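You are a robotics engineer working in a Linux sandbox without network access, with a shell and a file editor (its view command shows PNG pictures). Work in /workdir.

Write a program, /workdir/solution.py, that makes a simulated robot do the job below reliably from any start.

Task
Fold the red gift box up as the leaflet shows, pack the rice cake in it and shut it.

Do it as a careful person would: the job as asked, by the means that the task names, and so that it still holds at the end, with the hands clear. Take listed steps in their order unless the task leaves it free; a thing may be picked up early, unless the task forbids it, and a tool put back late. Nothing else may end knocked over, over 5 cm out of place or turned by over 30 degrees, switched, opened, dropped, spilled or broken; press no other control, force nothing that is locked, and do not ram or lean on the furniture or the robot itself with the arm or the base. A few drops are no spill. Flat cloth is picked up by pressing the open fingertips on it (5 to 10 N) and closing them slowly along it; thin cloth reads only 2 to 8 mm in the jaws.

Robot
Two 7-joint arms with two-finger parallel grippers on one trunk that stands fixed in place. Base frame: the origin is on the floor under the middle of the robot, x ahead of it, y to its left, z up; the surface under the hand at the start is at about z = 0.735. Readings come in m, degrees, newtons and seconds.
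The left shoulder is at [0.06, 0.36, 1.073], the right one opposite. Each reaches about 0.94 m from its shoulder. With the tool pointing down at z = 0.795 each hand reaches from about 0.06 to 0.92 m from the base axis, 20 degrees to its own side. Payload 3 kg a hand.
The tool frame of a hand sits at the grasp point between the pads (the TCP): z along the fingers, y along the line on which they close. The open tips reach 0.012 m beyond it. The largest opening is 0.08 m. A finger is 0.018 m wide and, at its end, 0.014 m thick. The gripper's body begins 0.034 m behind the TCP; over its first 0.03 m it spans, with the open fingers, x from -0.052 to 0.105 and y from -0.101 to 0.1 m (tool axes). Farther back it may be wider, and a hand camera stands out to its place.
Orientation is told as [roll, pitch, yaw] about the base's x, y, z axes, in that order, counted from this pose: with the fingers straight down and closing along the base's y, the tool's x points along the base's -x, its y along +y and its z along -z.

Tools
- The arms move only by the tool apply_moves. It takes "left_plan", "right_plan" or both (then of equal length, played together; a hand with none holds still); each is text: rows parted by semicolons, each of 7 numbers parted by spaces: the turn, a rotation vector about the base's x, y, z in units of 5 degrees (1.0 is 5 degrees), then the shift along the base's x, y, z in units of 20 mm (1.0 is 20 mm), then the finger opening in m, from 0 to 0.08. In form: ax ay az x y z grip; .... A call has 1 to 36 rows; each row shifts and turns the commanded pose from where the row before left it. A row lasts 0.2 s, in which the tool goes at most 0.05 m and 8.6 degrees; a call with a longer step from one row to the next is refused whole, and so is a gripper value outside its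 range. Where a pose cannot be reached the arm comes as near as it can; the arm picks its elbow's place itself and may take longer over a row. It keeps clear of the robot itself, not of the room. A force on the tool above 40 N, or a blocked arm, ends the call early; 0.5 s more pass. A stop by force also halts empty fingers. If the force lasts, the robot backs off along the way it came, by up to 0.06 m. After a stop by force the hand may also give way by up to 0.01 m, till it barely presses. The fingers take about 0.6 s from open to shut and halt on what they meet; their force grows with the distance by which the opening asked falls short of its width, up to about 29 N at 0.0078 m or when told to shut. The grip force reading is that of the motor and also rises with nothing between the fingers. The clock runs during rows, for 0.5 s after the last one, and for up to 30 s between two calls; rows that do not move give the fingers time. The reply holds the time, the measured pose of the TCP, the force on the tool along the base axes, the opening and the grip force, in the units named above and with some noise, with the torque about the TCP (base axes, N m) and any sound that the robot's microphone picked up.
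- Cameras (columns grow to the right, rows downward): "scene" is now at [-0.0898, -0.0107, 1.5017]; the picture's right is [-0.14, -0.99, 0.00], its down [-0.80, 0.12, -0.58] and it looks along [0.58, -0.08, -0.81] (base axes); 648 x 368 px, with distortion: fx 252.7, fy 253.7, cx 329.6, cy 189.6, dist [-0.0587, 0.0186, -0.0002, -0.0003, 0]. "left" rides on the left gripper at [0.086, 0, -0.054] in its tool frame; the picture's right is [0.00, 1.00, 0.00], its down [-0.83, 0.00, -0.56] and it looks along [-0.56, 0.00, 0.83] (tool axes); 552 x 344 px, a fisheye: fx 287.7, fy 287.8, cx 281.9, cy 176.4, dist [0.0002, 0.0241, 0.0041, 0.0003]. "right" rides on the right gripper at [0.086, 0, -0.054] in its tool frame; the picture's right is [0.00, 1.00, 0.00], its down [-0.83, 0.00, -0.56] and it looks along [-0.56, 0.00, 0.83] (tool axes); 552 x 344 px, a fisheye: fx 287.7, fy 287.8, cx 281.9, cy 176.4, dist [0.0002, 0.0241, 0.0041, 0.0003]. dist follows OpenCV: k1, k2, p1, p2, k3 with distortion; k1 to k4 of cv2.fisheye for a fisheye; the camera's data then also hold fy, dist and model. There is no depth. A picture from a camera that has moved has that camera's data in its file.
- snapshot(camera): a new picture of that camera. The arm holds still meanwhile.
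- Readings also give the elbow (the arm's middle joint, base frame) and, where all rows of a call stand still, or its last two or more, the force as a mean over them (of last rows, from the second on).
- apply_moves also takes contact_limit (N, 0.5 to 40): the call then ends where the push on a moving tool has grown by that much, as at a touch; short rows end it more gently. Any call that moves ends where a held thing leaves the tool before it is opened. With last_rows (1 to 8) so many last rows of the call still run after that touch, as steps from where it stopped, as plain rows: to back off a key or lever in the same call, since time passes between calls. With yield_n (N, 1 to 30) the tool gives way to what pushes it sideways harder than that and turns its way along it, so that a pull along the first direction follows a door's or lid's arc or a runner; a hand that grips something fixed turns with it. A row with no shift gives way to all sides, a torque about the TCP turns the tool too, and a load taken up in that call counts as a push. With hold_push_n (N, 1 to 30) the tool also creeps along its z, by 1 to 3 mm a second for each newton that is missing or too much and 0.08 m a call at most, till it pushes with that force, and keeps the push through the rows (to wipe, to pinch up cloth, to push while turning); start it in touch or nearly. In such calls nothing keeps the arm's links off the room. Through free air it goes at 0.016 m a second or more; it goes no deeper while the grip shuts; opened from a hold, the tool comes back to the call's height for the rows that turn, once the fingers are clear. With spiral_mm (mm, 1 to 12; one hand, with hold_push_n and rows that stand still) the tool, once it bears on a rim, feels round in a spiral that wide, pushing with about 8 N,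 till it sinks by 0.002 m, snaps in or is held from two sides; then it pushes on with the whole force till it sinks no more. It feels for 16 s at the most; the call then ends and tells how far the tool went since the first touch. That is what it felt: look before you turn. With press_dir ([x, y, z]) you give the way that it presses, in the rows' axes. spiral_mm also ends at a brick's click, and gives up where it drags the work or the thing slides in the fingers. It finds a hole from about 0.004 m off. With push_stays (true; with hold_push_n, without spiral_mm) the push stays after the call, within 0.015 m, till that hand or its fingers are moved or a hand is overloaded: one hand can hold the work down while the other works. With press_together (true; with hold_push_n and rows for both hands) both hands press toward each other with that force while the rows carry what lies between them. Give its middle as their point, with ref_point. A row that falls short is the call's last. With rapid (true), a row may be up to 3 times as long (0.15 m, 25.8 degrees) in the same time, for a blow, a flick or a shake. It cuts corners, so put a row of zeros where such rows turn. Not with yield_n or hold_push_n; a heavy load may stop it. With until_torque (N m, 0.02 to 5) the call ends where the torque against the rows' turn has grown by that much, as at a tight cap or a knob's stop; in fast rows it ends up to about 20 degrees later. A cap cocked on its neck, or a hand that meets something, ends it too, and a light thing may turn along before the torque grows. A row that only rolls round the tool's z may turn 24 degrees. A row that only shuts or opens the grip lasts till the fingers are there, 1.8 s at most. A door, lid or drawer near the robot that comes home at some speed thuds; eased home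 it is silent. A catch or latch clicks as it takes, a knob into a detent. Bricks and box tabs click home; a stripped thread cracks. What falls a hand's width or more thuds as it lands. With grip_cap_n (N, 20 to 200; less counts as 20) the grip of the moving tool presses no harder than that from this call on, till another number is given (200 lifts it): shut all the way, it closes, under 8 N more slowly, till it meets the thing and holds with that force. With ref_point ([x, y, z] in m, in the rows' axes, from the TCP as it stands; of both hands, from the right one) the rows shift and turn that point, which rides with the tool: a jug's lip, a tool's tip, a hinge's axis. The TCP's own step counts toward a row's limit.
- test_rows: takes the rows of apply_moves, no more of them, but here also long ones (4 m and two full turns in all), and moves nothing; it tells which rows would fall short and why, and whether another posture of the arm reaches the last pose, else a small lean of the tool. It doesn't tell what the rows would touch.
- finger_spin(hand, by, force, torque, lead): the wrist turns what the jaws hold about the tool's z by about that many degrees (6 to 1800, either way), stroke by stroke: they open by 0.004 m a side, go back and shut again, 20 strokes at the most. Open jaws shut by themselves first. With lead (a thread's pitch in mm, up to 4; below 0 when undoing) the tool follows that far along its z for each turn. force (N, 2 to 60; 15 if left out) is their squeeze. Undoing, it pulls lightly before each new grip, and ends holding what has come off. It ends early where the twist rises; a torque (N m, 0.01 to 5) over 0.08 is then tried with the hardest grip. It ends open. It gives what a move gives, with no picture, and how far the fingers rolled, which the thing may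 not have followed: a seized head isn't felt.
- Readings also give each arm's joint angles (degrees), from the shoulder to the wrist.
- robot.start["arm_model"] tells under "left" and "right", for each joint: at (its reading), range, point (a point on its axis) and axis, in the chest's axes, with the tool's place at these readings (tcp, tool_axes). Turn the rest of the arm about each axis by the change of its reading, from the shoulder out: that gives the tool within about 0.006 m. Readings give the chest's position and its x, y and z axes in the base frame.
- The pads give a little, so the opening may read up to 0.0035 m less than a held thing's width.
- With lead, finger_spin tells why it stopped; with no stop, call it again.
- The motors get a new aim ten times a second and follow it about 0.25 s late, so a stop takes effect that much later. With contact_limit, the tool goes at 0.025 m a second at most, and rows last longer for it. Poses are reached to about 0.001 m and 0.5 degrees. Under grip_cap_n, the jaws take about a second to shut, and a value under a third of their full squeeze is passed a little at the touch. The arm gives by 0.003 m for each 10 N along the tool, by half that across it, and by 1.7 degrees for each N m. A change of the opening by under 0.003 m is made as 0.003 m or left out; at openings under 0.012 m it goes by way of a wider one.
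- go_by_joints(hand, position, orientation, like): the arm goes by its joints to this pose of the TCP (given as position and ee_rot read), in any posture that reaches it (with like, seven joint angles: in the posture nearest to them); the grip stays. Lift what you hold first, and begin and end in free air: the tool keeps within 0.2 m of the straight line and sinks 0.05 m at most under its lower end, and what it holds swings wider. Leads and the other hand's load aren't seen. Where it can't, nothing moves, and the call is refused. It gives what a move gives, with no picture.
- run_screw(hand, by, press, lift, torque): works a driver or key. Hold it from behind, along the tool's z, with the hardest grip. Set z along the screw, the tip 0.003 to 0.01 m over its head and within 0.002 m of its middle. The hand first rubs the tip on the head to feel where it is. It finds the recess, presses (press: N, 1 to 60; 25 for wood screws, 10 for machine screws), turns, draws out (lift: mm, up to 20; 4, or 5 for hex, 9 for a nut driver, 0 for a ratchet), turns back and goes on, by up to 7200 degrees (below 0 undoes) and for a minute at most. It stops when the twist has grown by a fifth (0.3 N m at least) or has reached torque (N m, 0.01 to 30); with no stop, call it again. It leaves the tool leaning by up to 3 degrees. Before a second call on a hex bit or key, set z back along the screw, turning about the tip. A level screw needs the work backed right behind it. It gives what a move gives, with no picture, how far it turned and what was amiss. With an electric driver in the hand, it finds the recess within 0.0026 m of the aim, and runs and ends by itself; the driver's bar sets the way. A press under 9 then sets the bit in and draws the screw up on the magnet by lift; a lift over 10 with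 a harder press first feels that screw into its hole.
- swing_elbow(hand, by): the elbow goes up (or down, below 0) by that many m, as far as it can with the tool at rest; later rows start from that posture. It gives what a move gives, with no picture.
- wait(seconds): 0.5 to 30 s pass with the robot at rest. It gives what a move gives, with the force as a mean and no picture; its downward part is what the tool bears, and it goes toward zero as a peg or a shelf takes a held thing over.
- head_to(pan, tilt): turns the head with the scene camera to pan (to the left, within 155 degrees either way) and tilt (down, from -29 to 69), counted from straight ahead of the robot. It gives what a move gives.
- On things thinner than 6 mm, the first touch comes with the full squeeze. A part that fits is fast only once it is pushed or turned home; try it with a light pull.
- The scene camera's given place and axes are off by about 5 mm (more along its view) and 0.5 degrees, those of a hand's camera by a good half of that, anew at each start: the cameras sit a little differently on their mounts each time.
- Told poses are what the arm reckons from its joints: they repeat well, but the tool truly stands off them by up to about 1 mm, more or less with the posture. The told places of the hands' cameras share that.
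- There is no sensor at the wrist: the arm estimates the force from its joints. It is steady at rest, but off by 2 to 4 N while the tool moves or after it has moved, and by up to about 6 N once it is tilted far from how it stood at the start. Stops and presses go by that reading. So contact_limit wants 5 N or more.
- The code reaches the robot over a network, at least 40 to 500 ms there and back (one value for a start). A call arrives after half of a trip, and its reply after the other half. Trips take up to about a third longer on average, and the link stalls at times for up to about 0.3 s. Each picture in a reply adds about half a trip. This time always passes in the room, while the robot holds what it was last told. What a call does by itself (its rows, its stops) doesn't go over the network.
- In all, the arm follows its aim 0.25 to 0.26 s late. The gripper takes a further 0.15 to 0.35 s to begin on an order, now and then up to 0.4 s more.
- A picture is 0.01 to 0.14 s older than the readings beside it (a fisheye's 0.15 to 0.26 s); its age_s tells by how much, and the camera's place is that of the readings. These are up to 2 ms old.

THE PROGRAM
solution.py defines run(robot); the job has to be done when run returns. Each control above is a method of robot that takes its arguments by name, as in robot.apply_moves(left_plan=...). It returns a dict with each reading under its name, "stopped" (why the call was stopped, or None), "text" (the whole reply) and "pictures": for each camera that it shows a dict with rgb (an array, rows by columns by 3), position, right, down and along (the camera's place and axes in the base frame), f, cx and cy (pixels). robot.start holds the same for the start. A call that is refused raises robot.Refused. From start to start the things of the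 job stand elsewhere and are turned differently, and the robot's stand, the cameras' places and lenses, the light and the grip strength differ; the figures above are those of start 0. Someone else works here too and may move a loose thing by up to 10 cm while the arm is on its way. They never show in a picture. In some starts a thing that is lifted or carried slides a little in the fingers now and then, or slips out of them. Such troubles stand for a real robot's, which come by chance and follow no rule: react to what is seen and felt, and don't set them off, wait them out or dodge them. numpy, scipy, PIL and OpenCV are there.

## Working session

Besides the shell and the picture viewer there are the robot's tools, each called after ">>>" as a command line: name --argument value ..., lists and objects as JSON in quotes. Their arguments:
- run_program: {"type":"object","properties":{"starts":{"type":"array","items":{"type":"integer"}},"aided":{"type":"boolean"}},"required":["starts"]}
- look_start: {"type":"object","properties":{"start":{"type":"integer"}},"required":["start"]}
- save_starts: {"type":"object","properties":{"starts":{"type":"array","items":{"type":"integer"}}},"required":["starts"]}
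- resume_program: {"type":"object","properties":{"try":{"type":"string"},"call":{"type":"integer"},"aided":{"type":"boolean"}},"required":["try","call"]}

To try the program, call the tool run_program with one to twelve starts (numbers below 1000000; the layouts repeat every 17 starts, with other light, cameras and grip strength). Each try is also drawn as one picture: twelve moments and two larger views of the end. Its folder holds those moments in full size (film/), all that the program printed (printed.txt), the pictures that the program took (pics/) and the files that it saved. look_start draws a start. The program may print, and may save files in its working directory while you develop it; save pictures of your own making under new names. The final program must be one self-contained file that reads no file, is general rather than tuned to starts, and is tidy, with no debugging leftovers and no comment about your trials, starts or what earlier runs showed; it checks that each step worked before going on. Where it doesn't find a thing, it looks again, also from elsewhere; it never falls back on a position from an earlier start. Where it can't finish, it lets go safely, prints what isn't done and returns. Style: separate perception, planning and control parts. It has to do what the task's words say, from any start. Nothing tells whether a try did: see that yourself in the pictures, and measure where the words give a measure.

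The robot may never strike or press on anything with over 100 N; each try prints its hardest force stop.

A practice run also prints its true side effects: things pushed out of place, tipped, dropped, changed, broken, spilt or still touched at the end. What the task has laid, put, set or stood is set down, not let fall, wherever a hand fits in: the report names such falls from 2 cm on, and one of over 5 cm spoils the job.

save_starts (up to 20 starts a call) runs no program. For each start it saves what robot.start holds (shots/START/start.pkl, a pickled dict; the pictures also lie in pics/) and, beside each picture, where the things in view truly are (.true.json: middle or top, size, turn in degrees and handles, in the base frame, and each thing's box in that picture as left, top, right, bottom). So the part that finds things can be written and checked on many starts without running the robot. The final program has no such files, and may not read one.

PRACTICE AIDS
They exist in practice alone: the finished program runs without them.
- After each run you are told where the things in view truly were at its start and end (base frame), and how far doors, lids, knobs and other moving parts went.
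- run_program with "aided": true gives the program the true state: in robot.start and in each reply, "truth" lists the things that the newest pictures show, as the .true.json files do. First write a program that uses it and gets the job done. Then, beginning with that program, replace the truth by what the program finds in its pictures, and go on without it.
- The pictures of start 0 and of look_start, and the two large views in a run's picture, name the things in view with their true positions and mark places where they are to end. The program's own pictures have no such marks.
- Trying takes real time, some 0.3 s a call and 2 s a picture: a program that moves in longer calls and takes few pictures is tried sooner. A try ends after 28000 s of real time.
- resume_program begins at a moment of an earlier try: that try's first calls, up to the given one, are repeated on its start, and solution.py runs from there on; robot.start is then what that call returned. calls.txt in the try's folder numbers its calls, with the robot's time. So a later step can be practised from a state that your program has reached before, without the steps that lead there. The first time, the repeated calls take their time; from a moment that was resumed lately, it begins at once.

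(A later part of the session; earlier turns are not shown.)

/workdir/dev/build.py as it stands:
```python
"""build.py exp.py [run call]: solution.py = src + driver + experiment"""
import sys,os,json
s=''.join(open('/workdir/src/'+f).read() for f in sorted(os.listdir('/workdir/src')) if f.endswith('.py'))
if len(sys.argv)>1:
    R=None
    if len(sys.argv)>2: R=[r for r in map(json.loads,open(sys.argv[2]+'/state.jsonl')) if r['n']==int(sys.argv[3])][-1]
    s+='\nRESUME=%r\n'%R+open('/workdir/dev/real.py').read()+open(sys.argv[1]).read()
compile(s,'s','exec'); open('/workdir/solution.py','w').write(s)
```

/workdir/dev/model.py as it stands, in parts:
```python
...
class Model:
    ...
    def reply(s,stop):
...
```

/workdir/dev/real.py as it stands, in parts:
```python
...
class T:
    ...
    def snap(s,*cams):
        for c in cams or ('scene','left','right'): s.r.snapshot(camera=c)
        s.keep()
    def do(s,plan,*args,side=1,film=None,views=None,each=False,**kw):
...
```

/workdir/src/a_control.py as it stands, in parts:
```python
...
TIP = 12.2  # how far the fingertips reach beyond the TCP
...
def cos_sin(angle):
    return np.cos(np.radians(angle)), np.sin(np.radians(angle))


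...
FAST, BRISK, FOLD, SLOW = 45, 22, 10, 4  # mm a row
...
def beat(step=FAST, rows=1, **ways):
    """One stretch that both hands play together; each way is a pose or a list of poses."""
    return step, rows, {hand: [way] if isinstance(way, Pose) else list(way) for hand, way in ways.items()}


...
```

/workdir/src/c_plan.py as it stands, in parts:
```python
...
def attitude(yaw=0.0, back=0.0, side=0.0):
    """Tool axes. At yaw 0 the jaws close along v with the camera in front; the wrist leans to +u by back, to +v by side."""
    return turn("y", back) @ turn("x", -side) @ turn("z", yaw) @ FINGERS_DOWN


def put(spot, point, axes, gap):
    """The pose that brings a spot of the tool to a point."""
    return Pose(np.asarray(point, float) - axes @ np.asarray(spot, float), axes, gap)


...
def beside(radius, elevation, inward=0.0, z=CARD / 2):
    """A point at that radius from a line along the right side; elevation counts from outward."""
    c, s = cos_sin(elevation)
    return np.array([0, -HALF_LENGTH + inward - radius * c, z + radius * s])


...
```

```bash
cd /workdir; cat dev/model.py dev/off.py dev/o1.py
```

```text
"""Rough offline model (own measurements) of the blank and two floating hands, with the robot's call interface."""
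import numpy as np, mujoco, pickle, json, cv2, copy
from scipy.spatial.transform import Rotation as Rot
from scipy.spatial import ConvexHull
import sys; sys.path.insert(0,'/workdir/dev')
from kin import Arm
R0=np.diag([-1.,1,-1])
def V(a): return ' '.join('%.6f'%v for v in np.ravel(a))
def prism(poly,z0,z1): return [(x,y,z) for x,y in poly for z in (z0,z1)]
def rectp(u0,u1,v0,v1): return [(u0,v0),(u1,v0),(u1,v1),(u0,v1)]
def panels():
    P={'floor':(None,None,None,rectp(-46.5,46.5,-98.3,98.3),0)}
    P['F']=('floor',(-46.5,0),(0,1),rectp(-105,-46.5,-95,95),190)
    P['B']=('floor',(46.5,0),(0,-1),rectp(46.5,105.3,-95,95),190)
    P['Lid']=('B',(105.3,0),(0,-1),rectp(105.3,195.1,-87,87),174)
    t=[(195.1,82),(225,82),(234,80),(241,75),(245.5,67),(247,59)]
    P['T']=('Lid',(195.1,0),(0,-1),t+[(u,-v) for u,v in t],164)
    for n,s in (('l',1),('r',-1)):
        ear=[(49.5,95),(49.5,132),(52.5,135),(86.5,135),(101,111),(102.5,95)]
        P[n+'fe']=('F',(-76,95*s),(s,0),[(-u,v*s) for u,v in ear],55)
        P[n+'be']=('B',(76,95*s),(s,0),[(u,v*s) for u,v in ear],55)
        P[n+'w']=('Lid',(150,87*s),(s,0),[(u,v*s) for u,v in [(108,87),(110,99),(116,110),(125,120),(136,128),(148,134),(170,134),(187,87)]],79)
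        P[n+'o']=('floor',(0,98.3*s),(s,0),[(u,v*s) for u,v in [(-46,98.3),(46,98.3),(47.3,157.4),(-47.3,157.4)]],93)
        P[n+'t']=(n+'o',(0,157.4*s),(s,0),rectp(-43,43,157.4*s,164.2*s),86)
        P[n+'i']=(n+'t',(0,164.2*s),(s,0),[(u,v*s) for u,v in [(-43,164.2),(43,164.2),(40.5,221.5),(-40.5,221.5)]],86)
    return P
LONG={'F':'front wall','B':'back wall','Lid':'lid','T':'tuck flap'}
for n,w in (('l','left'),('r','right')):
    LONG.update({n+'fe':w+' front ear',n+'be':w+' back ear',n+'w':w+' lid wing',n+'o':w+' outer wall',n+'t':w+' wall top',n+'i':w+' inner wall'})
def cyl(r,z0,z1,n=12): return [(r*np.cos(a),r*np.sin(a),z) for a in np.arange(n)*2*np.pi/n for z in (z0,z1)]
def boxv(x,y,z): return [(a,b,c) for a in x for b in y for c in z]
HAND={'body':boxv((-17,17),(-97,97),(-34,))+boxv((-20,20),(-101,101),(-39,))+boxv((-21,21),(-97,97),(-95,))+cyl(32,-93,-107),
      'black':boxv((-52,-28),(-17,17),(-48,-88)),
      'cam':[(96+a*0.83-c*0.56*0,b,-60+c) for a,b,c in boxv((-12,12),(-11,11),(-13,15))],
      'stalk':boxv((25,),(-4.5,4.5),(-86,-95))+boxv((88,),(-4.5,4.5),(-60,-69)),
      'l7':cyl(44,-107,-250)}
def finger(s):
    tip=[(x,y*s,z) for x,z in [(-9,-6),(9,-6),(-9,8.5),(9,8.5),(-8,11),(8,11),(-5.5,12.2),(5.5,12.2)] for y in (1.2,14 if z<9 else 13)]
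    sh=boxv((-9,9),(7*s,14*s),(-5,))+boxv((-10.5,10.5),(11*s,26*s),(-25,-34))
    return {'tip':tip,'shank':sh,'pad':boxv((-8.5,8.5),(0,6*s),(-6,11.6))}
class Refused(Exception): pass
class Model:
    Refused=Refused
    def __init__(s,start=0,mu=0.45,my=1.5,seed=0,noise=0.0,arms=True,imp="0.95 0.99",heavy=3,ref=0.005):
        s.rng=np.random.default_rng(seed); s.noise=noise; s.use_arms=arms
        D=pickle.load(open('/workdir/shots/%d/start.pkl'%start,'rb')); th={}
        for c in ('scene','left','right'):
            for t in json.load(open('/workdir/shots/%d/pics/000_%s.true.json'%(start,c)))['things']: th[t['name']]=t
        b=th['red gift box']; s.O=np.array([*b['centre'][:2],0.744]); s.yaw=b['yaw']+90; ck=th['rice cake']
        s.P=P=panels(); s.mesh={}
        def mesh(n,v): s.mesh[n]=np.array(v,float)/1000; return n
        def body(n):
            par,piv,ax,poly,w=P[n]; o=np.array(piv if piv else (0,0),float); po=np.array(P[par][1] if par and P[par][1] else (0,0),float)
            mesh(n,prism(np.array(poly)-o,-1.4,1.4))
            if par: x='<body gravcomp="GC" name="%s" pos="%s 0"><joint name="%s" axis="%s 0" range="-140 140" armature="2e-6" damping="%g" frictionloss="%g"/>'%(n,V((o-po)/1000),n,V(ax),w*2e-5,w*my*1e-3*0.06)
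            else: x='<body gravcomp="GC" name="floor" pos="%s" euler="0 0 %g"><freejoint/>'%(V(s.O+[0,0,0.0014]),s.yaw)
            x+='<geom name="%s" type="mesh" mesh="%s" density="DENS" contype="1" conaffinity="7"/>'%(n,n)
            return x+''.join(body(k) for k in P if P[k][0]==n)+'</body>'
        X=body('floor'); act=''; eq=''
        for h in ('left','right'):
            c=h[0].upper()
            X+='<body name="%s" gravcomp="1"><inertial pos="0 0 0" mass="2" diaginertia=".02 .02 .02"/>'%h
            for i,a in enumerate(np.eye(3)):
                X+='<joint name="%s%d" type="slide" axis="%s" damping="130"/>'%(c,i,V(a)); act+='<position joint="%s%d" kp="3000"/>'%(c,i)
            for i,a in enumerate(np.eye(3)[::-1]):
                X+='<joint name="%s%d" axis="%s" damping="1.6"/>'%(c,i+3,V(a)); act+='<position joint="%s%d" kp="34"/>'%(c,i+3)
            X+='<body name="%stool" quat="0 0 1 0" gravcomp="1">'%c
            for k,v in HAND.items(): X+='<geom name="%s" type="mesh" mesh="%s" mass="0.001" contype="2" conaffinity="4"/>'%(c+k,mesh(c+k,v))
            for sg,nm in ((1,'+'),(-1,'-')):
                X+='<body name="%sf%s" gravcomp="1"><joint name="%sf%s" type="slide" axis="0 %d 0" range="0 0.04" damping="40" armature="0.2"/>'%(c,nm,c,nm,sg)
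                for k,v in finger(sg).items(): X+='<geom name="%s" type="mesh" mesh="%s" mass="0.01" contype="2" conaffinity="4" condim="4"/>'%(c+k+nm,mesh(c+k+nm,v))
                X+='</body>'
            X+='</body></body>'; act+='<position joint="%sf+" kp="15000" forcerange="-64 64"/>'%c; eq+='<joint joint1="%sf+" joint2="%sf-" solref="0.004 1" solimp="0.99 0.999 0.001"/>'%(c,c)
        st={'board':boxv((-125,495),(-275,275),(-9,0)),'table':boxv((-165,560),(-700,600),(-40,-9)),'leaf':boxv((267,271),(-210,210),(0,))+boxv((458,462),(-210,210),(265,))}
        X+='<body name="env" pos="%s" euler="0 0 %g">'%(V(s.O),s.yaw)+''.join('<geom name="%s" type="mesh" mesh="%s" contype="4" conaffinity="0"/>'%(k,mesh(k,v)) for k,v in st.items())+'</body>'
        cake=[(x,23*k*np.cos(a),20.5*k*np.sin(a)) for x,k in ((-71,.55),(-62,1),(62,1),(71,.55)) for a in (np.arange(12)+.5)*np.pi/6]
        X+='<body name="cake" pos="%s" euler="0 0 %g"><freejoint/><geom name="cake" type="mesh" mesh="%s" mass="0.2" contype="5" conaffinity="7"/></body>'%(V(np.array(ck['centre'])+[0,0,.002]),ck['yaw'],mesh('cake',cake))
        xml='<mujoco><option timestep="0.002" integrator="implicitfast" cone="elliptic" impratio="10"/><default><geom friction="%g 0.003 0.0001" solref="0.004 1" solimp="%s 0.001"/><joint solreflimit="0.004 1" solreffriction="0.004 1" solimpfriction="0.99 0.999 0.001"/></default><asset>%s</asset><worldbody>%s</worldbody><equality>%s</equality><actuator>%s</actuator></mujoco>'%(mu,imp,''.join('<mesh name="%s" vertex="%s"/>'%(k,V(v)) for k,v in s.mesh.items()),X,eq,act)
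        xml=xml.replace('GC',str(1-1/heavy)).replace('DENS',str(165*heavy)).replace('0.0001" solref="0.004 1"','0.0001" solref="%g 1"'%ref)
        import re
        for k,v in s.mesh.items():
            if k in('floor','F','B','Lid','lo','ro','lt','rt','board','table') or 'pad' in k:
                xml=xml.replace('type="mesh" mesh="%s"'%k,'type="box" pos="%s" size="%s"'%(V((v.max(0)+v.min(0))/2),V(np.ptp(v,axis=0)/2)))
        s.m=m=mujoco.MjModel.from_xml_string(xml); s.d=d=mujoco.MjData(m)
        s.names=[k for k in P if k!='floor']; s.jid=np.array([m.joint(k).id for k in s.names]); s.qa=m.jnt_qposadr[s.jid]
        s.My=np.array([P[k][4] for k in s.names])*my*1e-3; s.mx=np.zeros(len(s.names)); s.mn=s.mx.copy(); s.creep=s.mx.copy(); s.latched=set()
        s.cmd={}; s.gap={}; s.arm={}; s.q={}; s.off={}; s.aim={}
        for i,h in enumerate(('left','right')):
            s.cmd[h]=(np.array(D[h+'_position']),Rot.from_euler('xyz',D[h+'_ee_rot'],degrees=True).as_matrix()); s.gap[h]=0.08; s.off[h]=np.zeros(3)
            c=s.coords(h,*s.cmd[h],np.zeros(6)); a=m.jnt_qposadr[m.joint(h[0].upper()+'0').id]; d.qpos[a:a+6]=c; d.qpos[a+6:a+8]=0.04
            d.ctrl[7*i:7*i+7]=[*c,0.04]; s.arm[h]=Arm(h); s.q[h]=np.radians(D[h+'_joint angles'])
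        s.gn=[m.geom(i).name for i in range(m.ngeom)]; s.log={}; s.frames=[]; s.heard=[]; s.notes=[]
        s.tris={k:(v,ConvexHull(v).simplices) for k,v in s.mesh.items()}
        s.advance(0.5); s.start=s.reply(None); s.start['arm_model']=D['arm_model']; s.start['chest position']=D['chest position']; s.start['chest axes']=D['chest axes']
    def coords(s,h,p,R,prev):
        e=Rot.from_matrix(R).as_euler('ZYX'); e[0]+=np.round((prev[3]-e[0])/2/np.pi)*2*np.pi
        return np.r_[p+s.off[h],e]
    def creases(s,dt):
        th=np.degrees(s.d.qpos[s.qa]); s.mx=np.maximum(s.mx,th); s.mn=np.minimum(s.mn,th)
        rest=np.clip(0.52*(s.mx-11),0,None)+np.clip(0.52*(s.mn+11),None,0)+s.creep
        s.creep+=np.where((rest<68)&(s.mx>11),(th-rest)*dt/150,0); rest=np.minimum(rest,68)
        span=np.maximum(np.maximum(s.mx-rest,rest-s.mn*(s.mn<-11)-1e3*(s.mn>=-11)),13)
        k=s.My/np.radians(span)
        for n in 'lr':
            ix=[s.names.index(n+c) for c in 'oti']
            if n not in s.latched and abs(th[ix[0]]-90)<10 and th[ix[1]]+th[ix[2]]>173: s.latched.add(n); s.heard.append('click')
            if n in s.latched: rest[ix]=90; k[ix]=3
        s.m.qpos_spring[s.qa]=np.radians(rest); s.m.jnt_stiffness[s.jid]=k
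    def force(s,h):
        i=0 if h=='left' else 7; a=s.m.jnt_qposadr[s.m.joint(h[0].upper()+'0').id]; v=s.m.jnt_dofadr[s.m.joint(h[0].upper()+'0').id]
        return s.d.qfrc_constraint[v:v+3].copy()
    def advance(s,t,path=None,limit=None):
        d=s.d; f6=np.zeros(6); n=int(round(t/0.02)); f0={h:s.force(h) for h in s.cmd}
        for j in range(n):
            if path:
                for i,h in enumerate(('left','right')):
                    if h in path:
                        a,b,g=path[h]; d.ctrl[7*i:7*i+6]=a+(b-a)*(j+1)/n; s.gap[h]=g
            for i,h in enumerate(('left','right')):
                g=s.gap[h]/2 if s.gap[h]>0 else -0.005; d.ctrl[7*i+6]+=np.clip(g-d.ctrl[7*i+6],-0.0013,0.0013)
            s.creases(0.02); mujoco.mj_step(s.m,d,10)
            tot={}
            for k in range(d.ncon):
                a,b=sorted((s.gn[d.contact.geom1[k]].replace('pad','tip'),s.gn[d.contact.geom2[k]].replace('pad','tip')))
                if 'board' in (a,b) and (a in s.P or b in s.P or 'cake' in (a,b)) or (a,b)==('cake','table'): continue
                mujoco.mj_contactForce(s.m,d,k,f6); tot[a+'/'+b]=tot.get(a+'/'+b,0)+f6[0]
            for k,v in tot.items(): s.log[k]=max(s.log.get(k,0),v)
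            for h in s.cmd:
                f=s.force(h)
                if path and np.linalg.norm(f)>40 and np.linalg.norm(f0[h])<=40: return 'force on the tool passed its limit (%s hand)'%h
                if path and limit and h in path and np.linalg.norm(f-f0[h])>limit: return 'contact (%s hand)'%h
    def pose(s,h):
        b=s.d.body(h); return b.xpos-s.off[h],b.xmat.reshape(3,3).copy()
    def capsules(s,h):
        p,R,P,A=s.arm[h].fk(s.q[h]); w=P[4]; top=p-R[:,2]*0.207
        return [(P[0],P[2],.07),(P[2],P[3],.07),(P[3],P[3]+(w-P[3])*.45,.065),(P[3]+(w-P[3])*.45+A[5]*.05,w+A[5]*.07,.045),(w-A[5]*.0,w+A[5]*.08,.052),(w,top,.052),(top-R[:,2]*.01,p-R[:,2]*.14,.046)]
    def track(s):
        for h in s.cmd:
            if not s.use_arms: continue
            a=s.arm[h]; p,R=s.cmd[h]; q=s.q[h]
            _,_,P,A=a.fk(q); J=np.vstack([np.cross(A,p-P).T,A.T]); nv=np.linalg.svd(J)[2][-1]
            x=(q-a.rng.mean(1))/(np.ptp(a.rng,axis=1)/2); g=-np.sign(x)*np.abs(x)**7*0.5; g[2]-=0.05*q[2]
            q,e=a.ik(p,R@R0,np.clip(q+nv*np.clip(nv@g,-.06,.06),*a.rng.T),30); s.q[h]=q
            if e>1e-3: s.log['!reach'+h[0]]=max(s.log.get('!reach'+h[0],0),e*1000)
            mg=np.degrees(np.minimum(q-a.rng[:,0],a.rng[:,1]-q))
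            if mg.min()<3: s.log['!q%d%s'%(mg.argmin()+1,h[0])]=1
        G=[[s.m.geom(c+k).id for k in ['body','black','cam','l7','shank+','shank-']] for c in 'LR']
        if np.linalg.norm(s.cmd['left'][0]-s.cmd['right'][0])<0.45:
            dist,i,j=min((mujoco.mj_geomDistance(s.m,s.d,i,j,0.03,None),i,j) for i in G[0] for j in G[1])
            if dist<0.012 and dist!=0: k='!'+s.gn[i]+'/'+s.gn[j]; s.log[k]=min(s.log.get(k,99),dist*1000)
        if s.use_arms:
            t=np.linspace(0,1,7)[:,None]; S=[]
            for h in s.cmd:
                C=s.capsules(h); S.append((np.vstack([a+(b-a)*t for a,b,r in C]),np.repeat([r for a,b,r in C],7)))
            dist=(np.linalg.norm(S[0][0][:,None]-S[1][0][None],axis=2)-S[0][1][:,None]-S[1][1][None]).min()
            if dist<0.015: s.log['!arms']=min(s.log.get('!arms',99),dist*1000)
            B=Rot.from_euler('z',s.yaw,degrees=True).as_matrix()
            for h,(pts,r) in zip('lr',S):
                L=(pts-s.O)@B; e=np.clip((L[:,0]-.267)*.585+L[:,2]*.811,0,.327)
                dd=np.sqrt((L[:,0]-.267-e*.585)**2+(L[:,2]-e*.811)**2+np.clip(np.abs(L[:,1])-.21,0,None)**2)-r
                if dd.min()<0.012: s.log['!leaf'+h]=min(s.log.get('!leaf'+h,99),dd.min()*1000)
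    def apply_moves(s,left_plan=None,right_plan=None,contact_limit=None,**kw):
        s.log={}; s.heard=[]; rows={h:[np.array(r.split(),float) for r in p.split(';')] for h,p in (('left',left_plan),('right',right_plan)) if p}
        n=len(next(iter(rows.values()))); assert n<=36 and all(len(r)==n for r in rows.values()); stop=None; k3=3 if kw.get('rapid') else 1
        for h in rows:
            for r in rows[h]:
                if np.linalg.norm(r[:3])*5>8.6*k3 or np.linalg.norm(r[3:6])*20>50*k3 or not 0<=r[6]<=0.08: raise Refused('step too long %s'%r)
        for k in range(n):
            path={}; T=0.2
            for h in rows:
                r=rows[h][k]; i=0 if h=='left' else 7; p,R=s.cmd[h]
                s.cmd[h]=(p+r[3:6]*.02,Rot.from_rotvec(r[:3]*5,degrees=True).as_matrix()@R)
                if s.noise: w=min(1,np.linalg.norm(r[3:6])*20/60); s.off[h]=s.off[h]*np.sqrt(1-w)+np.sqrt(w)*s.rng.normal(0,s.noise/1000,3)
                path[h]=(s.d.ctrl[i:i+6].copy(),s.coords(h,*s.cmd[h],s.d.ctrl[i:i+6]),r[6])
                if contact_limit: T=max(T,np.linalg.norm(r[3:6])*.02/.025)
            if all(np.abs(rows[h][k][:6]).max()<1e-6 for h in rows): T=max([T]+[abs(rows[h][k][6]-s.gap[h])/.13+.1 for h in rows])
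            stop=s.advance(T,path,contact_limit)
            if stop:
                stop='stopped in row %d: %s'%(k+1,stop)
                for h in rows:
                    i=0 if h=='left' else 7; s.cmd[h]=s.pose(h); s.d.ctrl[i:i+6]=s.coords(h,*s.cmd[h],s.d.ctrl[i:i+6])
                break
            s.track()
            if s.film: s.frames.append(s.shapes())
        s.advance(0.3); s.d.time+=0.5
        return s.reply(stop)
    film=False
    def wait(s,seconds): s.log={}; s.advance(seconds); return s.reply(None)
    def snapshot(s,camera): s.log={}; s.d.time+=0.1; r=s.reply(None); r['pictures']={camera:{'rgb':np.zeros((4,4,3),np.uint8)}}; return r
    def head_to(s,**k): s.d.time+=1; return s.reply(None)
    def reply(s,stop):
        r={'stopped':stop,'time_s':s.d.time,'pictures':{}}
        for i,h in enumerate(('left','right')):
            p,R=s.pose(h); a=s.m.jnt_qposadr[s.m.joint(h[0].upper()+'f+').id]
            r.update({h+'_position':p.tolist(),h+'_ee_rot':Rot.from_matrix(R).as_euler('xyz',degrees=True).tolist(),h+'_force':s.force(h).tolist(),h+'_finger_gap':float(s.d.qpos[a:a+2].sum()),h+'_grip_force':abs(s.d.actuator_force[7*i+6])/2,h+'_joint angles':np.degrees(s.q[h]).tolist()})
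        T=[]
        for b,n,o in (('floor','red gift box',-90),('cake','rice cake',0)):
            M=s.d.body(b).xmat.reshape(3,3); T.append({'name':n,'centre':s.d.body(b).xpos.tolist(),'yaw':np.degrees(np.arctan2(M[1,0],M[0,0]))+o,'tilt':round(np.degrees(np.arccos(min(1,M[2,2]))))})
        r['truth']=T+[{'name':'red gift box '+LONG[k],'now':np.degrees(s.d.qpos[a])} for k,a in zip(s.names,s.qa)]
        r['text']='model: '+' '.join('%s=%.0f'%kv for kv in sorted(s.log.items()) if kv[1]>0.3 or kv[0][0]=='!')+(' heard: a click' if s.heard else '')
        return r
    def shapes(s):
        out=[]
        for k,(v,tr) in s.tris.items():
            b=s.d.body(s.m.geom(k).bodyid[0]); out.append((k,v@b.xmat.reshape(3,3).T+b.xpos,tr))
        return out
    def view(s,shapes,az,el,c=(0,0,.06),W=420,H=330,scale=800):
        a,e=np.radians([az+s.yaw,el]); f=np.array([np.cos(a)*np.cos(e),np.sin(a)*np.cos(e),-np.sin(e)]); r=np.array([np.sin(a),-np.cos(a),0]); dn=np.cross(f,r)
        C=s.d.body('floor').xpos+Rot.from_euler('z',s.yaw,degrees=True).apply(c); im=np.full((H,W,3),235,np.uint8); zb=np.full((H,W),9.,np.float32); idb=np.zeros((H,W),np.int16)
        for gi,(k,v,tr) in enumerate(shapes):
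            col=(60,60,220) if k in s.P else (60,170,60) if k=='cake' else (140,190,220) if k=='board' else (90,110,150) if k=='table' else (240,240,240) if k=='leaf' else (70,70,70) if k[1:4] in('pad','tip','bla','cam','sta') else (240,200,170) if k[0]=='L' else (170,230,240)
            if k[1:] in('fe','be','w','i') or k=='T': col=(110,120,250)
            q=(v-C)@np.array([r,dn,f]).T; px=q[:,:2]*scale+[W/2,H/2]
            for t in tr:
                n=np.cross(q[t[1]]-q[t[0]],q[t[2]]-q[t[0]]); n/=np.linalg.norm(n)+1e-15
                if n@(q[t[0]]-q.mean(0))<0: n=-n
                if n[2]>-0.01: continue
                x0,y0=np.clip(np.floor(px[t].min(0)).astype(int),0,[W,H]); x1,y1=np.clip(np.ceil(px[t].max(0)).astype(int)+1,0,[W,H])
                if x1<=x0 or y1<=y0: continue
                mk=np.zeros((y1-y0,x1-x0),np.uint8); cv2.fillConvexPoly(mk,np.round((px[t]-[x0,y0])*16).astype(np.int32),1,shift=4)
                z=q[t[0],2]-(n[0]*(np.arange(x0,x1)[None]-px[t[0],0])+n[1]*(np.arange(y0,y1)[:,None]-px[t[0],1]))/scale/n[2]; z=np.clip(z,q[t,2].min(),q[t,2].max())
                mk=(mk>0)&(z<zb[y0:y1,x0:x1]); zb[y0:y1,x0:x1][mk]=z[mk]; idb[y0:y1,x0:x1][mk]=gi+1
                im[y0:y1,x0:x1][mk]=np.array(col)*(0.55+0.45*abs(n@[.3,.6,.74]))
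        im[1:,1:][(idb[1:,1:]!=idb[:-1,1:])|(idb[1:,1:]!=idb[1:,:-1])]=30
        return im
    def state(s): return copy.deepcopy({k:getattr(s,k) for k in('d','mx','mn','creep','latched','cmd','gap','q','off')})
    def restore(s,st):
        for k,v in copy.deepcopy(st).items(): setattr(s,k,v)
import sys,time,pickle,os; sys.path.insert(0,'/workdir/dev')
from model import Model,LONG
import numpy as np
np.set_printoptions(precision=0,suppress=True,linewidth=200)
for f in sorted(os.listdir('/workdir/src')):
    if f.endswith('.py'): exec(compile(open('/workdir/src/'+f).read(),f,'exec'))
SH={'red gift box '+v:k for k,v in LONG.items()}
def truth_frame(reply):
    b=[t for t in reply['truth'] if t['name']=='red gift box'][0]
    return Frame((b['centre'][0]*1000,b['centre'][1]*1000,744),b['yaw']+90)
def angles(reply): return {SH[t['name']]:t['now'] for t in reply['truth'] if t['name'] in SH}
class T:
    def __init__(s,start,verbose=True,**kw):
        s.r=Model(start,**kw); s.a=Arms(s.r); s.f0=s.f=truth_frame(s.a.reply); s.pics=[]; s.verbose=verbose; s.start=start; s.flags={}
        am=s.r.apply_moves
        def w(**k):
            r=am(**k)
            for k,v in s.r.log.items(): s.acc[k]=(min if k[0]=='!' and 'reach' not in k else max)(s.acc.get(k,v),v)
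            return r
        s.r.apply_moves=w; s.acc={}
    def now(s,f): return {h:s.a.aimed(f,h) for h in HANDS}
    def loc(s): s.f=truth_frame(s.a.reply)
    def do(s,plan,*args,side=1,film=None,views=((90,8),(35,35)),each=False,**kw):
        f=s.f.mirrored(side); beats=plan(s.now(f),*args) if 'now' in plan.__code__.co_varnames[:1] else plan(*args)
        for i,bs in enumerate([[b] for b in beats] if each else [beats]):
            s.acc={}; s.r.film=bool(film); s.r.frames=[]; err=''
            try: s.a.play(f,bs,**kw)
            except Trouble as e: err=' TROUBLE '+str(e)
            g=truth_frame(s.a.reply); A=angles(s.a.reply)
            s.flags[plan.__name__+str(side)]=' '.join('%s=%.0f'%kv for kv in sorted(s.acc.items()) if kv[0][0]=='!')+err
            if s.verbose: print('%s%s t=%.0f d%s y%.1f t%d | %s | %s%s'%(plan.__name__,'.%d'%i if each else '',s.a.reply['time_s'],s.f.from_base(g.origin)[:2],g.yaw-s.f.yaw,s.a.reply['truth'][0]['tilt'],' '.join('%s=%.0f'%kv for kv in A.items() if abs(kv[1])>2.5),' '.join('%s=%.0f'%kv for kv in sorted(s.acc.items()) if kv[1]>0.3 or kv[0][0]=='!'),err))
            if film:
                F=s.r.frames
                for k in (np.linspace(0,len(F)-1,film+1)[1:] if isinstance(film,int) else [min(k,len(F)-1) for k in film]):
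                    im=np.vstack([s.r.view(F[int(k)],*v,W=330,H=260,scale=750) for v in views]); cv2.putText(im,'%s %d'%(plan.__name__[:12],k),(2,12),0,0.45,(0,0,0)); s.pics.append(im)
    def sheet(s,n=5,name='a'):
        P=s.pics+[s.pics[0]*0]*(-len(s.pics)%n); cv2.imwrite('/workdir/dev/%s.png'%name,np.vstack([np.hstack(P[i:i+n]) for i in range(0,len(P),n)])); s.pics=[]
    def save(s,n): pickle.dump((s.r.state(),s.a.aim,s.a.reply,s.f.origin,s.f.yaw),open('/tmp/st_%s_%d.pkl'%(n,s.start),'wb'))
    def load(s,n):
        st,s.a.aim,s.a.reply,o,y=pickle.load(open('/tmp/st_%s_%d.pkl'%(n,s.start),'rb')); s.r.restore(st); s.f=Frame(o,y)
exec(open('/workdir/dev/off.py').read())
t=T(1)
t.do(slide_forward,40); t.loc()
t.do(ease_back_crease); t.do(fold_front_wall); t.loc(); t.do(fold_back_wall); t.loc(); t.save('walls')
t.do(take_front_wall,62,70); t.loc(); t.do(carry,50,0,0); t.loc(); t.save('grip')
t.do(fold_ear,1,62,45);t.do(fold_ear,-1,62,35); t.save('ears')
V=((0,8),(20,45))
t.do(raise_side,film=[13,22,40],views=V); t.save('side')
t.do(roll_side,62,film=[8,15,19,23,28,33,50],views=V)
t.sheet(5)
```

```bash
cd /workdir; cat runs/019_start1/printed.txt; cat runs/018_start1/printed.txt | tail -12; cat dev/rect.py dev/mont.py; ls runs/019_start1/pics runs/018_start1/pics | head -80; tail -1 runs/019_start1/log.jsonl | head -c 6000
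```

```text
40 ex.0 t=75 d[ 0. -2.] y0 t0 | F=86 B=56 rfe=89 rbe=89 ro=89 rt=87 ri=78 | l[-1. -4.  1.] g3 r[2. 4. 0.] g25 
41 ex.1 t=76 d[ 0. -2.] y0 t0 | F=86 B=56 rfe=89 rbe=89 ro=89 rt=73 ri=100 | l[ 0. -4.  1.] g3 r[1. 4. 0.] g14 
42 ex.2 t=78 d[0. 0.] y0 t0 | F=87 B=56 rfe=90 rbe=90 ro=90 rt=69 ri=111 | l[-1. -1.  0.] g3 r[2. 0. 0.] g9 
43 ex.3 t=79 d[0. 0.] y0 t0 | F=87 B=56 rfe=90 rbe=90 ro=90 rt=69 ri=111 | l[ 1. -1. -3.] g3 r[-0. -2. 10.] g9 
44 ex.4 t=80 d[0. 0.] y0 t0 | F=87 B=56 rfe=90 rbe=90 ro=90 rt=69 ri=111 | l[ 1.  1. -1.] g3 r[-4. -4. 25.] g9 
45 ex.5 t=82 d[0. 0.] y0 t0 | F=86 B=56 rfe=89 rbe=89 ro=90 rt=70 ri=106 | l[-1. -1.  0.] g3 r[ 1. -0.  1.] g12 
46 ex.6 t=83 d[0. 0.] y0 t0 | F=86 B=56 rfe=89 rbe=89 ro=90 rt=71 ri=106 | l[-0. -0. -1.] g3 r[2. 1. 2.] g12  TROUBLE stopped in row 2 (right hand): the force on the tool passed its limit at 40 N (the readings are from after the stop); the commanded pose is now the measured one
23 fold_ear.3 t=49 d[1. 1.] y1 t0 | F=62 B=56 rbe=137 | l[1. 2. 0.] g3 r[ 1. -3.  2.] g40 
24 fold_ear.5 t=51 d[0. 0.] y0 t0 | F=62 B=56 rbe=69 | l[1. 0. 0.] g3 r[ 1. -3.  1.] g40 
26 fold_ear.3 t=56 d[-1. -0.] y0 t0 | F=62 B=56 rfe=141 rbe=69 | l[-1.  1.  1.] g3 r[ 4. -3.  1.] g40 
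27 fold_ear.5 t=58 d[0. 0.] y0 t0 | F=62 B=56 rfe=72 rbe=69 | l[-1.  1.  1.] g3 r[ 3. -2.  1.] g40 
31 raise_side.2 t=62 d[-1.  1.] y0 t6 | F=57 B=56 lo=3 rfe=72 rbe=69 | l[-1. -1. -0.] g3 r[ 2. -1.  1.] g44 
32 raise_side.5 t=65 d[-0.  1.] y0 t0 | F=62 B=56 rfe=103 rbe=100 ro=96 rt=11 ri=9 | l[-2.  2.  0.] g3 r[ 1. -1.  2.] g44 
33 raise_side.6 t=66 d[0. 0.] y0 t0 | F=62 B=56 rfe=72 rbe=69 ro=46 | l[-1.  1.  1.] g3 r[ 4. -1.  0.] g44 
37 roll_side.2 t=70 d[-0.  1.] y0 t0 | F=87 B=56 rfe=89 rbe=87 ro=86 rt=4 ri=4 | l[-0.  0.  1.] g3 r[ 1. -2.  1.] g52 
38 roll_side.3 t=73 d[1. 0.] y0 t0 | F=87 B=56 rfe=90 rbe=90 ro=90 rt=82 ri=12 | l[-1.  2.  1.] g3 r[ 4. -3.  3.] g52 
39 roll_side.4 t=74 d[ 0. -1.] y0 t0 | F=86 B=56 rfe=89 rbe=89 ro=90 rt=87 ri=53 | l[-1. -1.  1.] g3 r[0. 0. 4.] g53 
40 roll_side.7 t=77 d[0. 0.] y0 t0 | F=87 B=56 rfe=90 rbe=90 ro=90 rt=69 ri=111 | l[ 0.  2. -0.] g3 r[ 4. -2.  1.] g9 
41 roll_side.9 t=78 d[0. 0.] y0 t0 | F=86 B=56 rfe=82 rbe=69 ro=48 rt=46 ri=59 | l[ 0.  2. -0.] g3 r[2. 1. 1.] g26 
import json,cv2,numpy as np,sys
def project(c,P):
    d=P-np.array(c['position']); x=d@np.array(c['right']); y=d@np.array(c['down']); z=d@np.array(c['along'])
    k=c['dist']
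    if c.get('model')=='fisheye':
        r=np.hypot(x,y); th=np.arctan2(r,z); t2=th*th
        s=th*(1+t2*(k[0]+t2*(k[1]+t2*(k[2]+t2*k[3]))))/np.maximum(r,1e-9)
        a,b=x*s,y*s
    else:
        x,y=x/z,y/z; r2=x*x+y*y; s=1+r2*(k[0]+r2*(k[1]+r2*k[4]))
        a=x*s+2*k[2]*x*y+k[3]*(r2+2*x*x); b=y*s+k[2]*(r2+2*y*y)+2*k[3]*x*y
    return np.stack([c['f']*a+c['cx'],c['fy']*b+c['cy']],-1)
def rect(f,O,yaw,ur,vr,k,z=0.7468,grid=10):
    c=json.load(open(f+'.json')); im=cv2.imread(f+'.png')
    u=np.arange(ur[1],ur[0],-1/k); v=np.arange(vr[1],vr[0],-1/k)
    U,V=np.meshgrid(u,v,indexing='ij'); a=np.radians(yaw)
    P=np.stack([O[0]+(U*np.cos(a)-V*np.sin(a))/1000,O[1]+(U*np.sin(a)+V*np.cos(a))/1000,U*0+z],-1)
    m=project(c,P).astype(np.float32); o=cv2.remap(im,m[...,0],m[...,1],cv2.INTER_CUBIC)
    o=np.clip(o*1.4,0,255).astype(np.uint8)
    for g in range(int(np.ceil(ur[0]/grid))*grid,ur[1],grid):
        for h in range(int(np.ceil(vr[0]/grid))*grid,vr[1],grid):
            cv2.circle(o,(int((vr[1]-h)*k),int((ur[1]-g)*k)),1,(255,255,0),-1)
        if g%(2*grid)==0: cv2.putText(o,str(g),(0,int((ur[1]-g)*k)+4),0,0.4,(255,255,255))
    for h in range(int(np.ceil(vr[0]/grid))*grid,vr[1],grid):
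        if h%(2*grid)==0: cv2.putText(o,str(h),(int((vr[1]-h)*k)-14,12),0,0.4,(255,255,255))
    return o
if __name__=='__main__':
    a=rect('runs/003_start1/pics/018_right',(0.425,-0.085),-1,(-115,115),(-235,-70),4.5)
    b=rect('runs/003_start1/pics/020_right',(0.425,-0.085),-1,(30,260),(-150,10),4.5)
    cv2.imwrite('dev/a.png',np.hstack([a,b]))
import sys,cv2,numpy as np,glob
# usage: mont.py out cols scale rot files...
out,cols,sc,rot=sys.argv[1],int(sys.argv[2]),float(sys.argv[3]),int(sys.argv[4])
ims=[]
for f in sys.argv[5:]:
    im=cv2.imread(f)
    if rot and 'scene' not in f: im=im[::-1,::-1].copy()
    im=cv2.resize(im,None,fx=sc,fy=sc,interpolation=cv2.INTER_CUBIC)
    cv2.putText(im,f.split('/')[-1][:-4],(4,14),0,0.5,(0,255,255),1)
    ims.append(im)
H=max(i.shape[0] for i in ims);W=max(i.shape[1] for i in ims)
ims=[cv2.copyMakeBorder(i,0,H-i.shape[0],0,W-i.shape[1],0) for i in ims]
while len(ims)%cols: ims.append(ims[0]*0)
cv2.imwrite(out,np.vstack([np.hstack(ims[i:i+cols]) for i in range(0,len(ims),cols)]))
runs/018_start1/pics:
000_left.json
000_left.png
000_right.json
000_right.png
000_scene.json
000_scene.png
012_scene.json
012_scene.png
013_left.json
013_left.png
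014_right.json
014_right.png
021_scene.json
021_scene.png
022_left.json
022_left.png
023_right.json
023_right.png
025_scene.json
025_scene.png
026_left.json
026_left.png
027_right.json
027_right.png
032_right.json
032_right.png
036_scene.json
036_scene.png
037_left.json
037_left.png
038_right.json
038_right.png
043_scene.json
043_scene.png
044_left.json
044_left.png
045_right.json
045_right.png
053_scene.json
053_scene.png
054_left.json
054_left.png
055_right.json
055_right.png

runs/019_start1/pics:
061_scene.json
061_scene.png
062_left.json
062_left.png
063_right.json
063_right.png
{"n": 49, "call": "snapshot", "stopped": null, "text": "taken", "taken": "", "truth": [{"name": "red gift box", "centre": [0.427, -0.086, 0.746], "size": [0.196, 0.093, 0.003], "yaw": -93.0, "tilt": 0, "foot_top_z": [0.744, 0.747]}, {"name": "rice cake", "centre": [0.563, 0.228, 0.761], "size": [0.142, 0.046, 0.041], "yaw": 50.0, "tilt": 6, "foot_top_z": [0.733, 0.788]}, {"name": "red gift box inside", "top": [0.431, -0.086, 0.747], "size": [0.152, 0.066], "yaw": -93.0}, {"name": "red gift box right outer wall", "centre": [0.422, -0.184, 0.775], "moves": "turns", "axis": [-1.0, 0.05, 0.0], "pivot": [0.422, -0.184, 0.746], "now": 89.7, "shut_open": [90.0, 0.0]}, {"name": "red gift box right inner wall", "centre": [0.423, -0.177, 0.778], "handles": [[0.423, -0.175, 0.757]], "moves": "turns", "axis": [-1.0, 0.05, 0.0], "pivot": [0.423, -0.178, 0.807], "now": 106.4, "shut_open": [90.0, 0.0]}, {"name": "red gift box right front ear", "centre": [0.395, -0.18, 0.775], "handles": [[0.409, -0.181, 0.772]], "moves": "turns", "axis": [-0.06, 0.0, 1.0], "pivot": [0.374, -0.178, 0.776], "now": 89.4, "shut_open": [90.0, 0.0]}, {"name": "red gift box right wall top", "centre": [0.423, -0.181, 0.806], "moves":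 "turns", "axis": [-1.0, 0.05, 0.0], "pivot": [0.423, -0.185, 0.805], "now": 70.6, "shut_open": [90.0, 0.0]}, {"name": "red gift box left front ear", "centre": [0.385, 0.031, 0.774], "handles": [[0.386, 0.046, 0.77]], "moves": "turns", "axis": [0.06, 0.0, -1.0], "pivot": [0.384, 0.011, 0.776], "now": -0.0, "shut_open": [90.0, 0.0]}, {"name": "red gift box right back ear", "centre": [0.468, -0.184, 0.78], "handles": [[0.454, -0.183, 0.785]], "moves": "turns", "axis": [-0.56, 0.03, -0.83], "pivot": [0.486, -0.184, 0.77], "now": 89.2, "shut_open": [90.0, 0.0]}, {"name": "red gift box front wall", "centre": [0.379, -0.084, 0.775], "moves": "turns", "axis": [0.05, 1.0, 0.0], "pivot": [0.381, -0.084, 0.746], "now": 86.5, "shut_open": [90.0, 0.0]}, {"name": "red gift box left outer wall", "centre": [0.434, 0.042, 0.746], "moves": "turns", "axis": [1.0, -0.05, 0.0], "pivot": [0.432, 0.012, 0.746], "now": 0.7, "shut_open": [90.0, 0.0]}, {"name": "red gift box left wall top", "centre": [0.436, 0.075, 0.746], "moves": "turns", "axis": [1.0, -0.05, 0.0], "pivot": [0.435, 0.071, 0.746], "now": 0.2, "shut_open": [90.0, 0.0]}, {"name": "red gift box back wall", "centre": [0.491, -0.089, 0.77], "moves": "turns", "axis": [-0.05, -1.0, 0.0], "pivot": [0.474, -0.088, 0.745], "now": 55.9, "shut_open": [90.0, 0.0]}, {"name": "red gift box left back ear", "centre": [0.495, 0.026, 0.769], "handles": [[0.494, 0.04, 0.766]], "moves": "turns", "axis": [0.56, -0.03, 0.83], "pivot": [0.496, 0.005, 0.77], "now": 0.0, "shut_open": [90.0, 0.0]}, {"name": "red gift box left inner wall", "centre": [0.437, 0.106, 0.747], "handles": [[0.438, 0.128, 0.748]], "moves": "turns", "axis": [1.0, -0.05, 0.0], "pivot": [0.436, 0.078, 0.746], "now": 0.5, "shut_open": [90.0, 0.0]}, {"name": "red gift box lid", "centre":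 [0.532, -0.092, 0.831], "moves": "turns", "axis": [-0.05, -1.0, 0.0], "pivot": [0.507, -0.09, 0.794], "now": -0.1, "shut_open": [90.0, 0.0]}]}
```

```bash
cd /workdir; python3 - <<'E'
import json,numpy as np
for run in ('018','019'):
  for l in open(f'runs/{run}_start1/log.jsonl'):
    r=json.loads(l)
    if r['n']<37 or r['call']!='apply_moves': continue
    A={t['name'][13:]:t.get('now') for t in r['truth']}
    o,t,i=A['right outer wall'],A['right wall top'],A['right inner wall']
    p=np.array([98.3,1.4]); d=lambda a:np.array([np.cos(np.radians(a)),np.sin(np.radians(a))])
    tip=p+59.1*d(o)+6.8*d(o+t)+60.3*d(o+t+i)
    print(run,r['n'],o,t,i,'tab v,z',tip.round(2),'gap',r['right_finger_gap'],r['right_grip_force'],A['right front ear'],A['right back ear'],r['right_position'])
print(r['text'])
E
```

```text
018 37 85.7 4.1 3.6 tab v,z [ 99.18 127.33] gap 0.0523 0.1 88.8 86.6 [0.4188, -0.2291, 0.8518]
018 38 90.4 82.4 11.6 tab v,z [31.02 56.72] gap 0.0523 0.1 89.9 90.0 [0.4222, -0.17, 0.8091]
018 39 89.7 87.3 53.2 tab v,z [53.22 14.53] gap 0.0526 0.8 89.4 89.2 [0.4225, -0.1708, 0.7796]
018 40 90.0 68.7 111.4 tab v,z [92.07  2.67] gap 0.0091 40.7 89.5 89.5 [0.4212, -0.1808, 0.7788]
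018 41 47.5 46.4 59.3 tab v,z [83.94 78.95] gap 0.0262 0.1 82.2 69.4 [0.4211, -0.1812, 0.8418]
019 40 88.8 87.0 78.2 tab v,z [76.14  3.02] gap 0.025 2.3 89.2 89.4 [0.4209, -0.1796, 0.7778]
019 41 89.3 73.4 99.5 tab v,z [84.35  2.78] gap 0.0144 2.2 89.3 88.9 [0.4213, -0.18, 0.7782]
019 42 90.0 68.7 111.4 tab v,z [92.07  2.67] gap 0.0091 40.9 89.5 89.5 [0.4215, -0.1811, 0.778]
019 43 90.0 68.6 111.4 tab v,z [91.97  2.68] gap 0.0091 41.0 89.5 89.5 [0.4218, -0.1808, 0.7778]
019 44 90.1 68.7 111.3 tab v,z [91.96  2.66] gap 0.0091 41.3 89.5 89.6 [0.4219, -0.1807, 0.7778]
019 45 89.7 70.4 106.5 tab v,z [88.64  2.62] gap 0.0122 0.3 89.4 89.2 [0.4218, -0.1806, 0.7777]
019 46 89.7 70.6 106.4 tab v,z [88.74  2.59] gap 0.0122 0.6 89.4 89.2 [0.4221, -0.1801, 0.7739]
taken
```

View /workdir/dev/a.png

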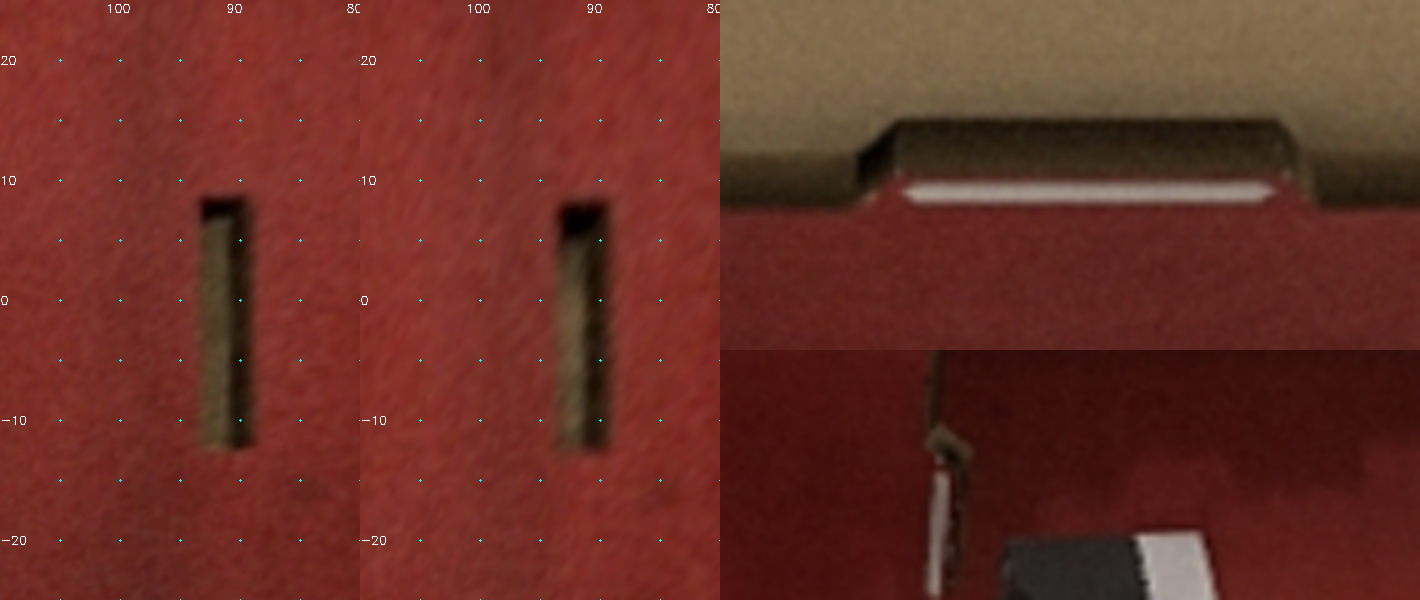

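```bash
cd /workdir; cat > dev/r2.py <<'E'
def jaws(inward, z, yaw, gap): return put((0, 0, TIP), beside(0, 0, inward, z), attitude(yaw), gap)
def tab(t):
    A={k[13:]:v.get('now') for k,v in t.r.things.items()}
    o,w,i=A['right outer wall'],A['right wall top'],A['right inner wall']; d=lambda a:np.array(cos_sin(a))
    p=np.array([98.3,1.4])+59.1*d(o)+6.8*d(o+w)+60.3*d(o+w+i)
    print('    tab %.2f %.2f gap %.1f grip %.1f'%(*p,t.a.reply['right_finger_gap']*1000,t.a.reply['right_grip_force'])); return p[1]<1.3
def script(t):
    def go(*b):
        def ex(): return list(b)
        t.do(ex); return tab(t)
    go(beat(FOLD, right=jaws(3.4, 21, 0, 24), rows=2), beat(right=jaws(3.4, 21, 0, 14.5)))
    for b in ([beat(right=jaws(3.4, 21, 0, 11)),beat(rows=2)],[beat(right=jaws(3.4, 21, 2, 11),rows=2)],[beat(right=jaws(3.4, 21, 4, 11),rows=2)],[beat(right=jaws(3.4, 21, 7, 11),rows=2)],
              [beat(right=jaws(3.4, 21, 0, 11),rows=3)],[beat(2,right=jaws(3.4, 14, 0, 11))],[beat(1,right=jaws(3.4, 11.5, 0, 11))],[beat(2,right=jaws(3.4, 21, 0, 11))]):
        if go(*b): break
    go(beat(right=jaws(3.4, 21, 0, 26)),beat(rows=2)); go(beat(BRISK,right=jaws(3.4, 85, 0, 26))); t.snap('right')
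E
python3 dev/build.py dev/r2.py runs/018_start1 39
```

```text
(no output)
```

>>> resume_program --try "runs/018_start1" --call 39 --aided true

```text
start 1: the program ran to its end; ended at 78 s after 4 calls; force stops 0; side effects: gift box front is still touched; gift box right side is still touched; gift box right inner is still touched; picture: runs/020_start1/film.png
truly, at the start (base frame, m): red gift box middle [0.425, -0.085, 0.745], turned -91.0 degrees; rice cake middle [0.563, 0.227, 0.761], turned 50.0 degrees; red gift box inside top [0.429, -0.085, 0.747], turned -91.0 degrees; red gift box right lid wing middle [0.574, -0.195, 0.745], turned to 0.0 degrees (shut 90.0, open 0.0); red gift box right back ear middle [0.499, -0.201, 0.745], turned to 0.0 degrees (shut 90.0, open 0.0); red gift box right wall top middle [0.424, -0.246, 0.745], turned to -0.0 degrees (shut 90.0, open 0.0); red gift box right inner wall middle [0.423, -0.278, 0.745], turned to -0.0 degrees (shut 90.0, open 0.0); red gift box right outer wall middle [0.424, -0.213, 0.745], turned to 0.0 degrees (shut 90.0, open 0.0); red gift box lid middle [0.576, -0.086, 0.745], turned to -0.0 degrees (shut 90.0, open 0.0); gift box leaflet middle [0.789, -0.089, 0.877], turned -91.0 degrees; red gift box back wall middle [0.501, -0.086, 0.745], turned to -0.0 degrees (shut 90.0, open 0.0); gift box work board middle [0.61, -0.087, 0.739], turned -91.0 degrees; red gift box tuck flap middle [0.646, -0.087, 0.745], turned to -0.0 degrees (shut 90.0, open 0.0); red gift box right front ear middle [0.35, -0.199, 0.745], turned to -0.0 degrees (shut 90.0, open 0.0); red gift box left inner wall middle [0.427, 0.108, 0.745], turned to -0.0 degrees (shut 90.0, open 0.0);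 red gift box left lid wing middle [0.576, 0.022, 0.745], turned to 0.0 degrees (shut 90.0, open 0.0)
truly, at the end (base frame, m): red gift box middle [0.427, -0.088, 0.746], turned -93.0 degrees; rice cake middle [0.563, 0.228, 0.761], turned 50.0 degrees; red gift box inside top [0.431, -0.088, 0.748], turned -93.0 degrees; red gift box right inner wall middle [0.422, -0.176, 0.779], turned to 99.4 degrees (shut 90.0, open 0.0); red gift box right outer wall middle [0.422, -0.186, 0.776], turned to 89.3 degrees (shut 90.0, open 0.0); red gift box right front ear middle [0.394, -0.181, 0.776], turned to 89.3 degrees (shut 90.0, open 0.0); red gift box right wall top middle [0.422, -0.183, 0.807], turned to 73.4 degrees (shut 90.0, open 0.0); red gift box left front ear middle [0.385, 0.03, 0.774], turned to -0.0 degrees (shut 90.0, open 0.0); red gift box right back ear middle [0.467, -0.185, 0.781], turned to 89.0 degrees (shut 90.0, open 0.0); red gift box front wall middle [0.379, -0.085, 0.776], turned to 86.4 degrees (shut 90.0, open 0.0); red gift box left outer wall middle [0.434, 0.04, 0.746], turned to 0.8 degrees (shut 90.0, open 0.0); red gift box left wall top middle [0.436, 0.073, 0.746], turned to 0.2 degrees (shut 90.0, open 0.0); red gift box back wall middle [0.49, -0.091, 0.77], turned to 55.9 degrees (shut 90.0, open 0.0); red gift box left back ear middle [0.496, 0.024, 0.768], turned to 0.0 degrees (shut 90.0, open 0.0); red gift box left inner wall middle [0.438, 0.105, 0.747], turned to 0.5 degrees (shut 90.0, open 0.0); red gift box lid middle [0.532, -0.093, 0.832], turned to -0.1 degrees (shut 90.0, open 0.0)
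truly, parts that move: red gift box right lid wing turns from 90 (shut) to 0 (open) degrees: 0 at the start, -1.3 to 0 on the way, -1.3 at the end; red gift box right back ear turns from 90 (shut) to 0 (open) degrees: 0 at the start, 0 to 89.2 on the way, 89 at the end; red gift box right wall top turns from 90 (shut) to 0 (open) degrees: -0 at the start, -0 to 87.3 on the way, 73.4 at the end; red gift box right inner wall turns from 90 (shut) to 0 (open) degrees: -0 at the start, -0 to 99.4 on the way, 99.4 at the end; red gift box right outer wall turns from 90 (shut) to 0 (open) degrees: 0 at the start, 0 to 89.7 on the way, 89.3 at the end; red gift box lid turns from 90 (shut) to 0 (open) degrees: -0 at the start, -0.1 to -0 on the way, -0.1 at the end; red gift box back wall turns from 90 (shut) to 0 (open) degrees: -0 at the start, -0 to 55.9 on the way, 55.9 at the end; red gift box tuck flap turns from 90 (shut) to 0 (open) degrees: -0 at the start, -0 to -0 on the way, -0 at the end
40 ex.1 t=77 d[ 0. -2.] y0 t0 | F=86 B=56 rfe=89 rbe=89 ro=89 rt=74 ri=99 | l[-1. -1.  1.] g3 r[2. 2. 0.] g14  TROUBLE stopped in row 3 (right hand): the held thing left the tool; the commanded pose is now the measured one
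```

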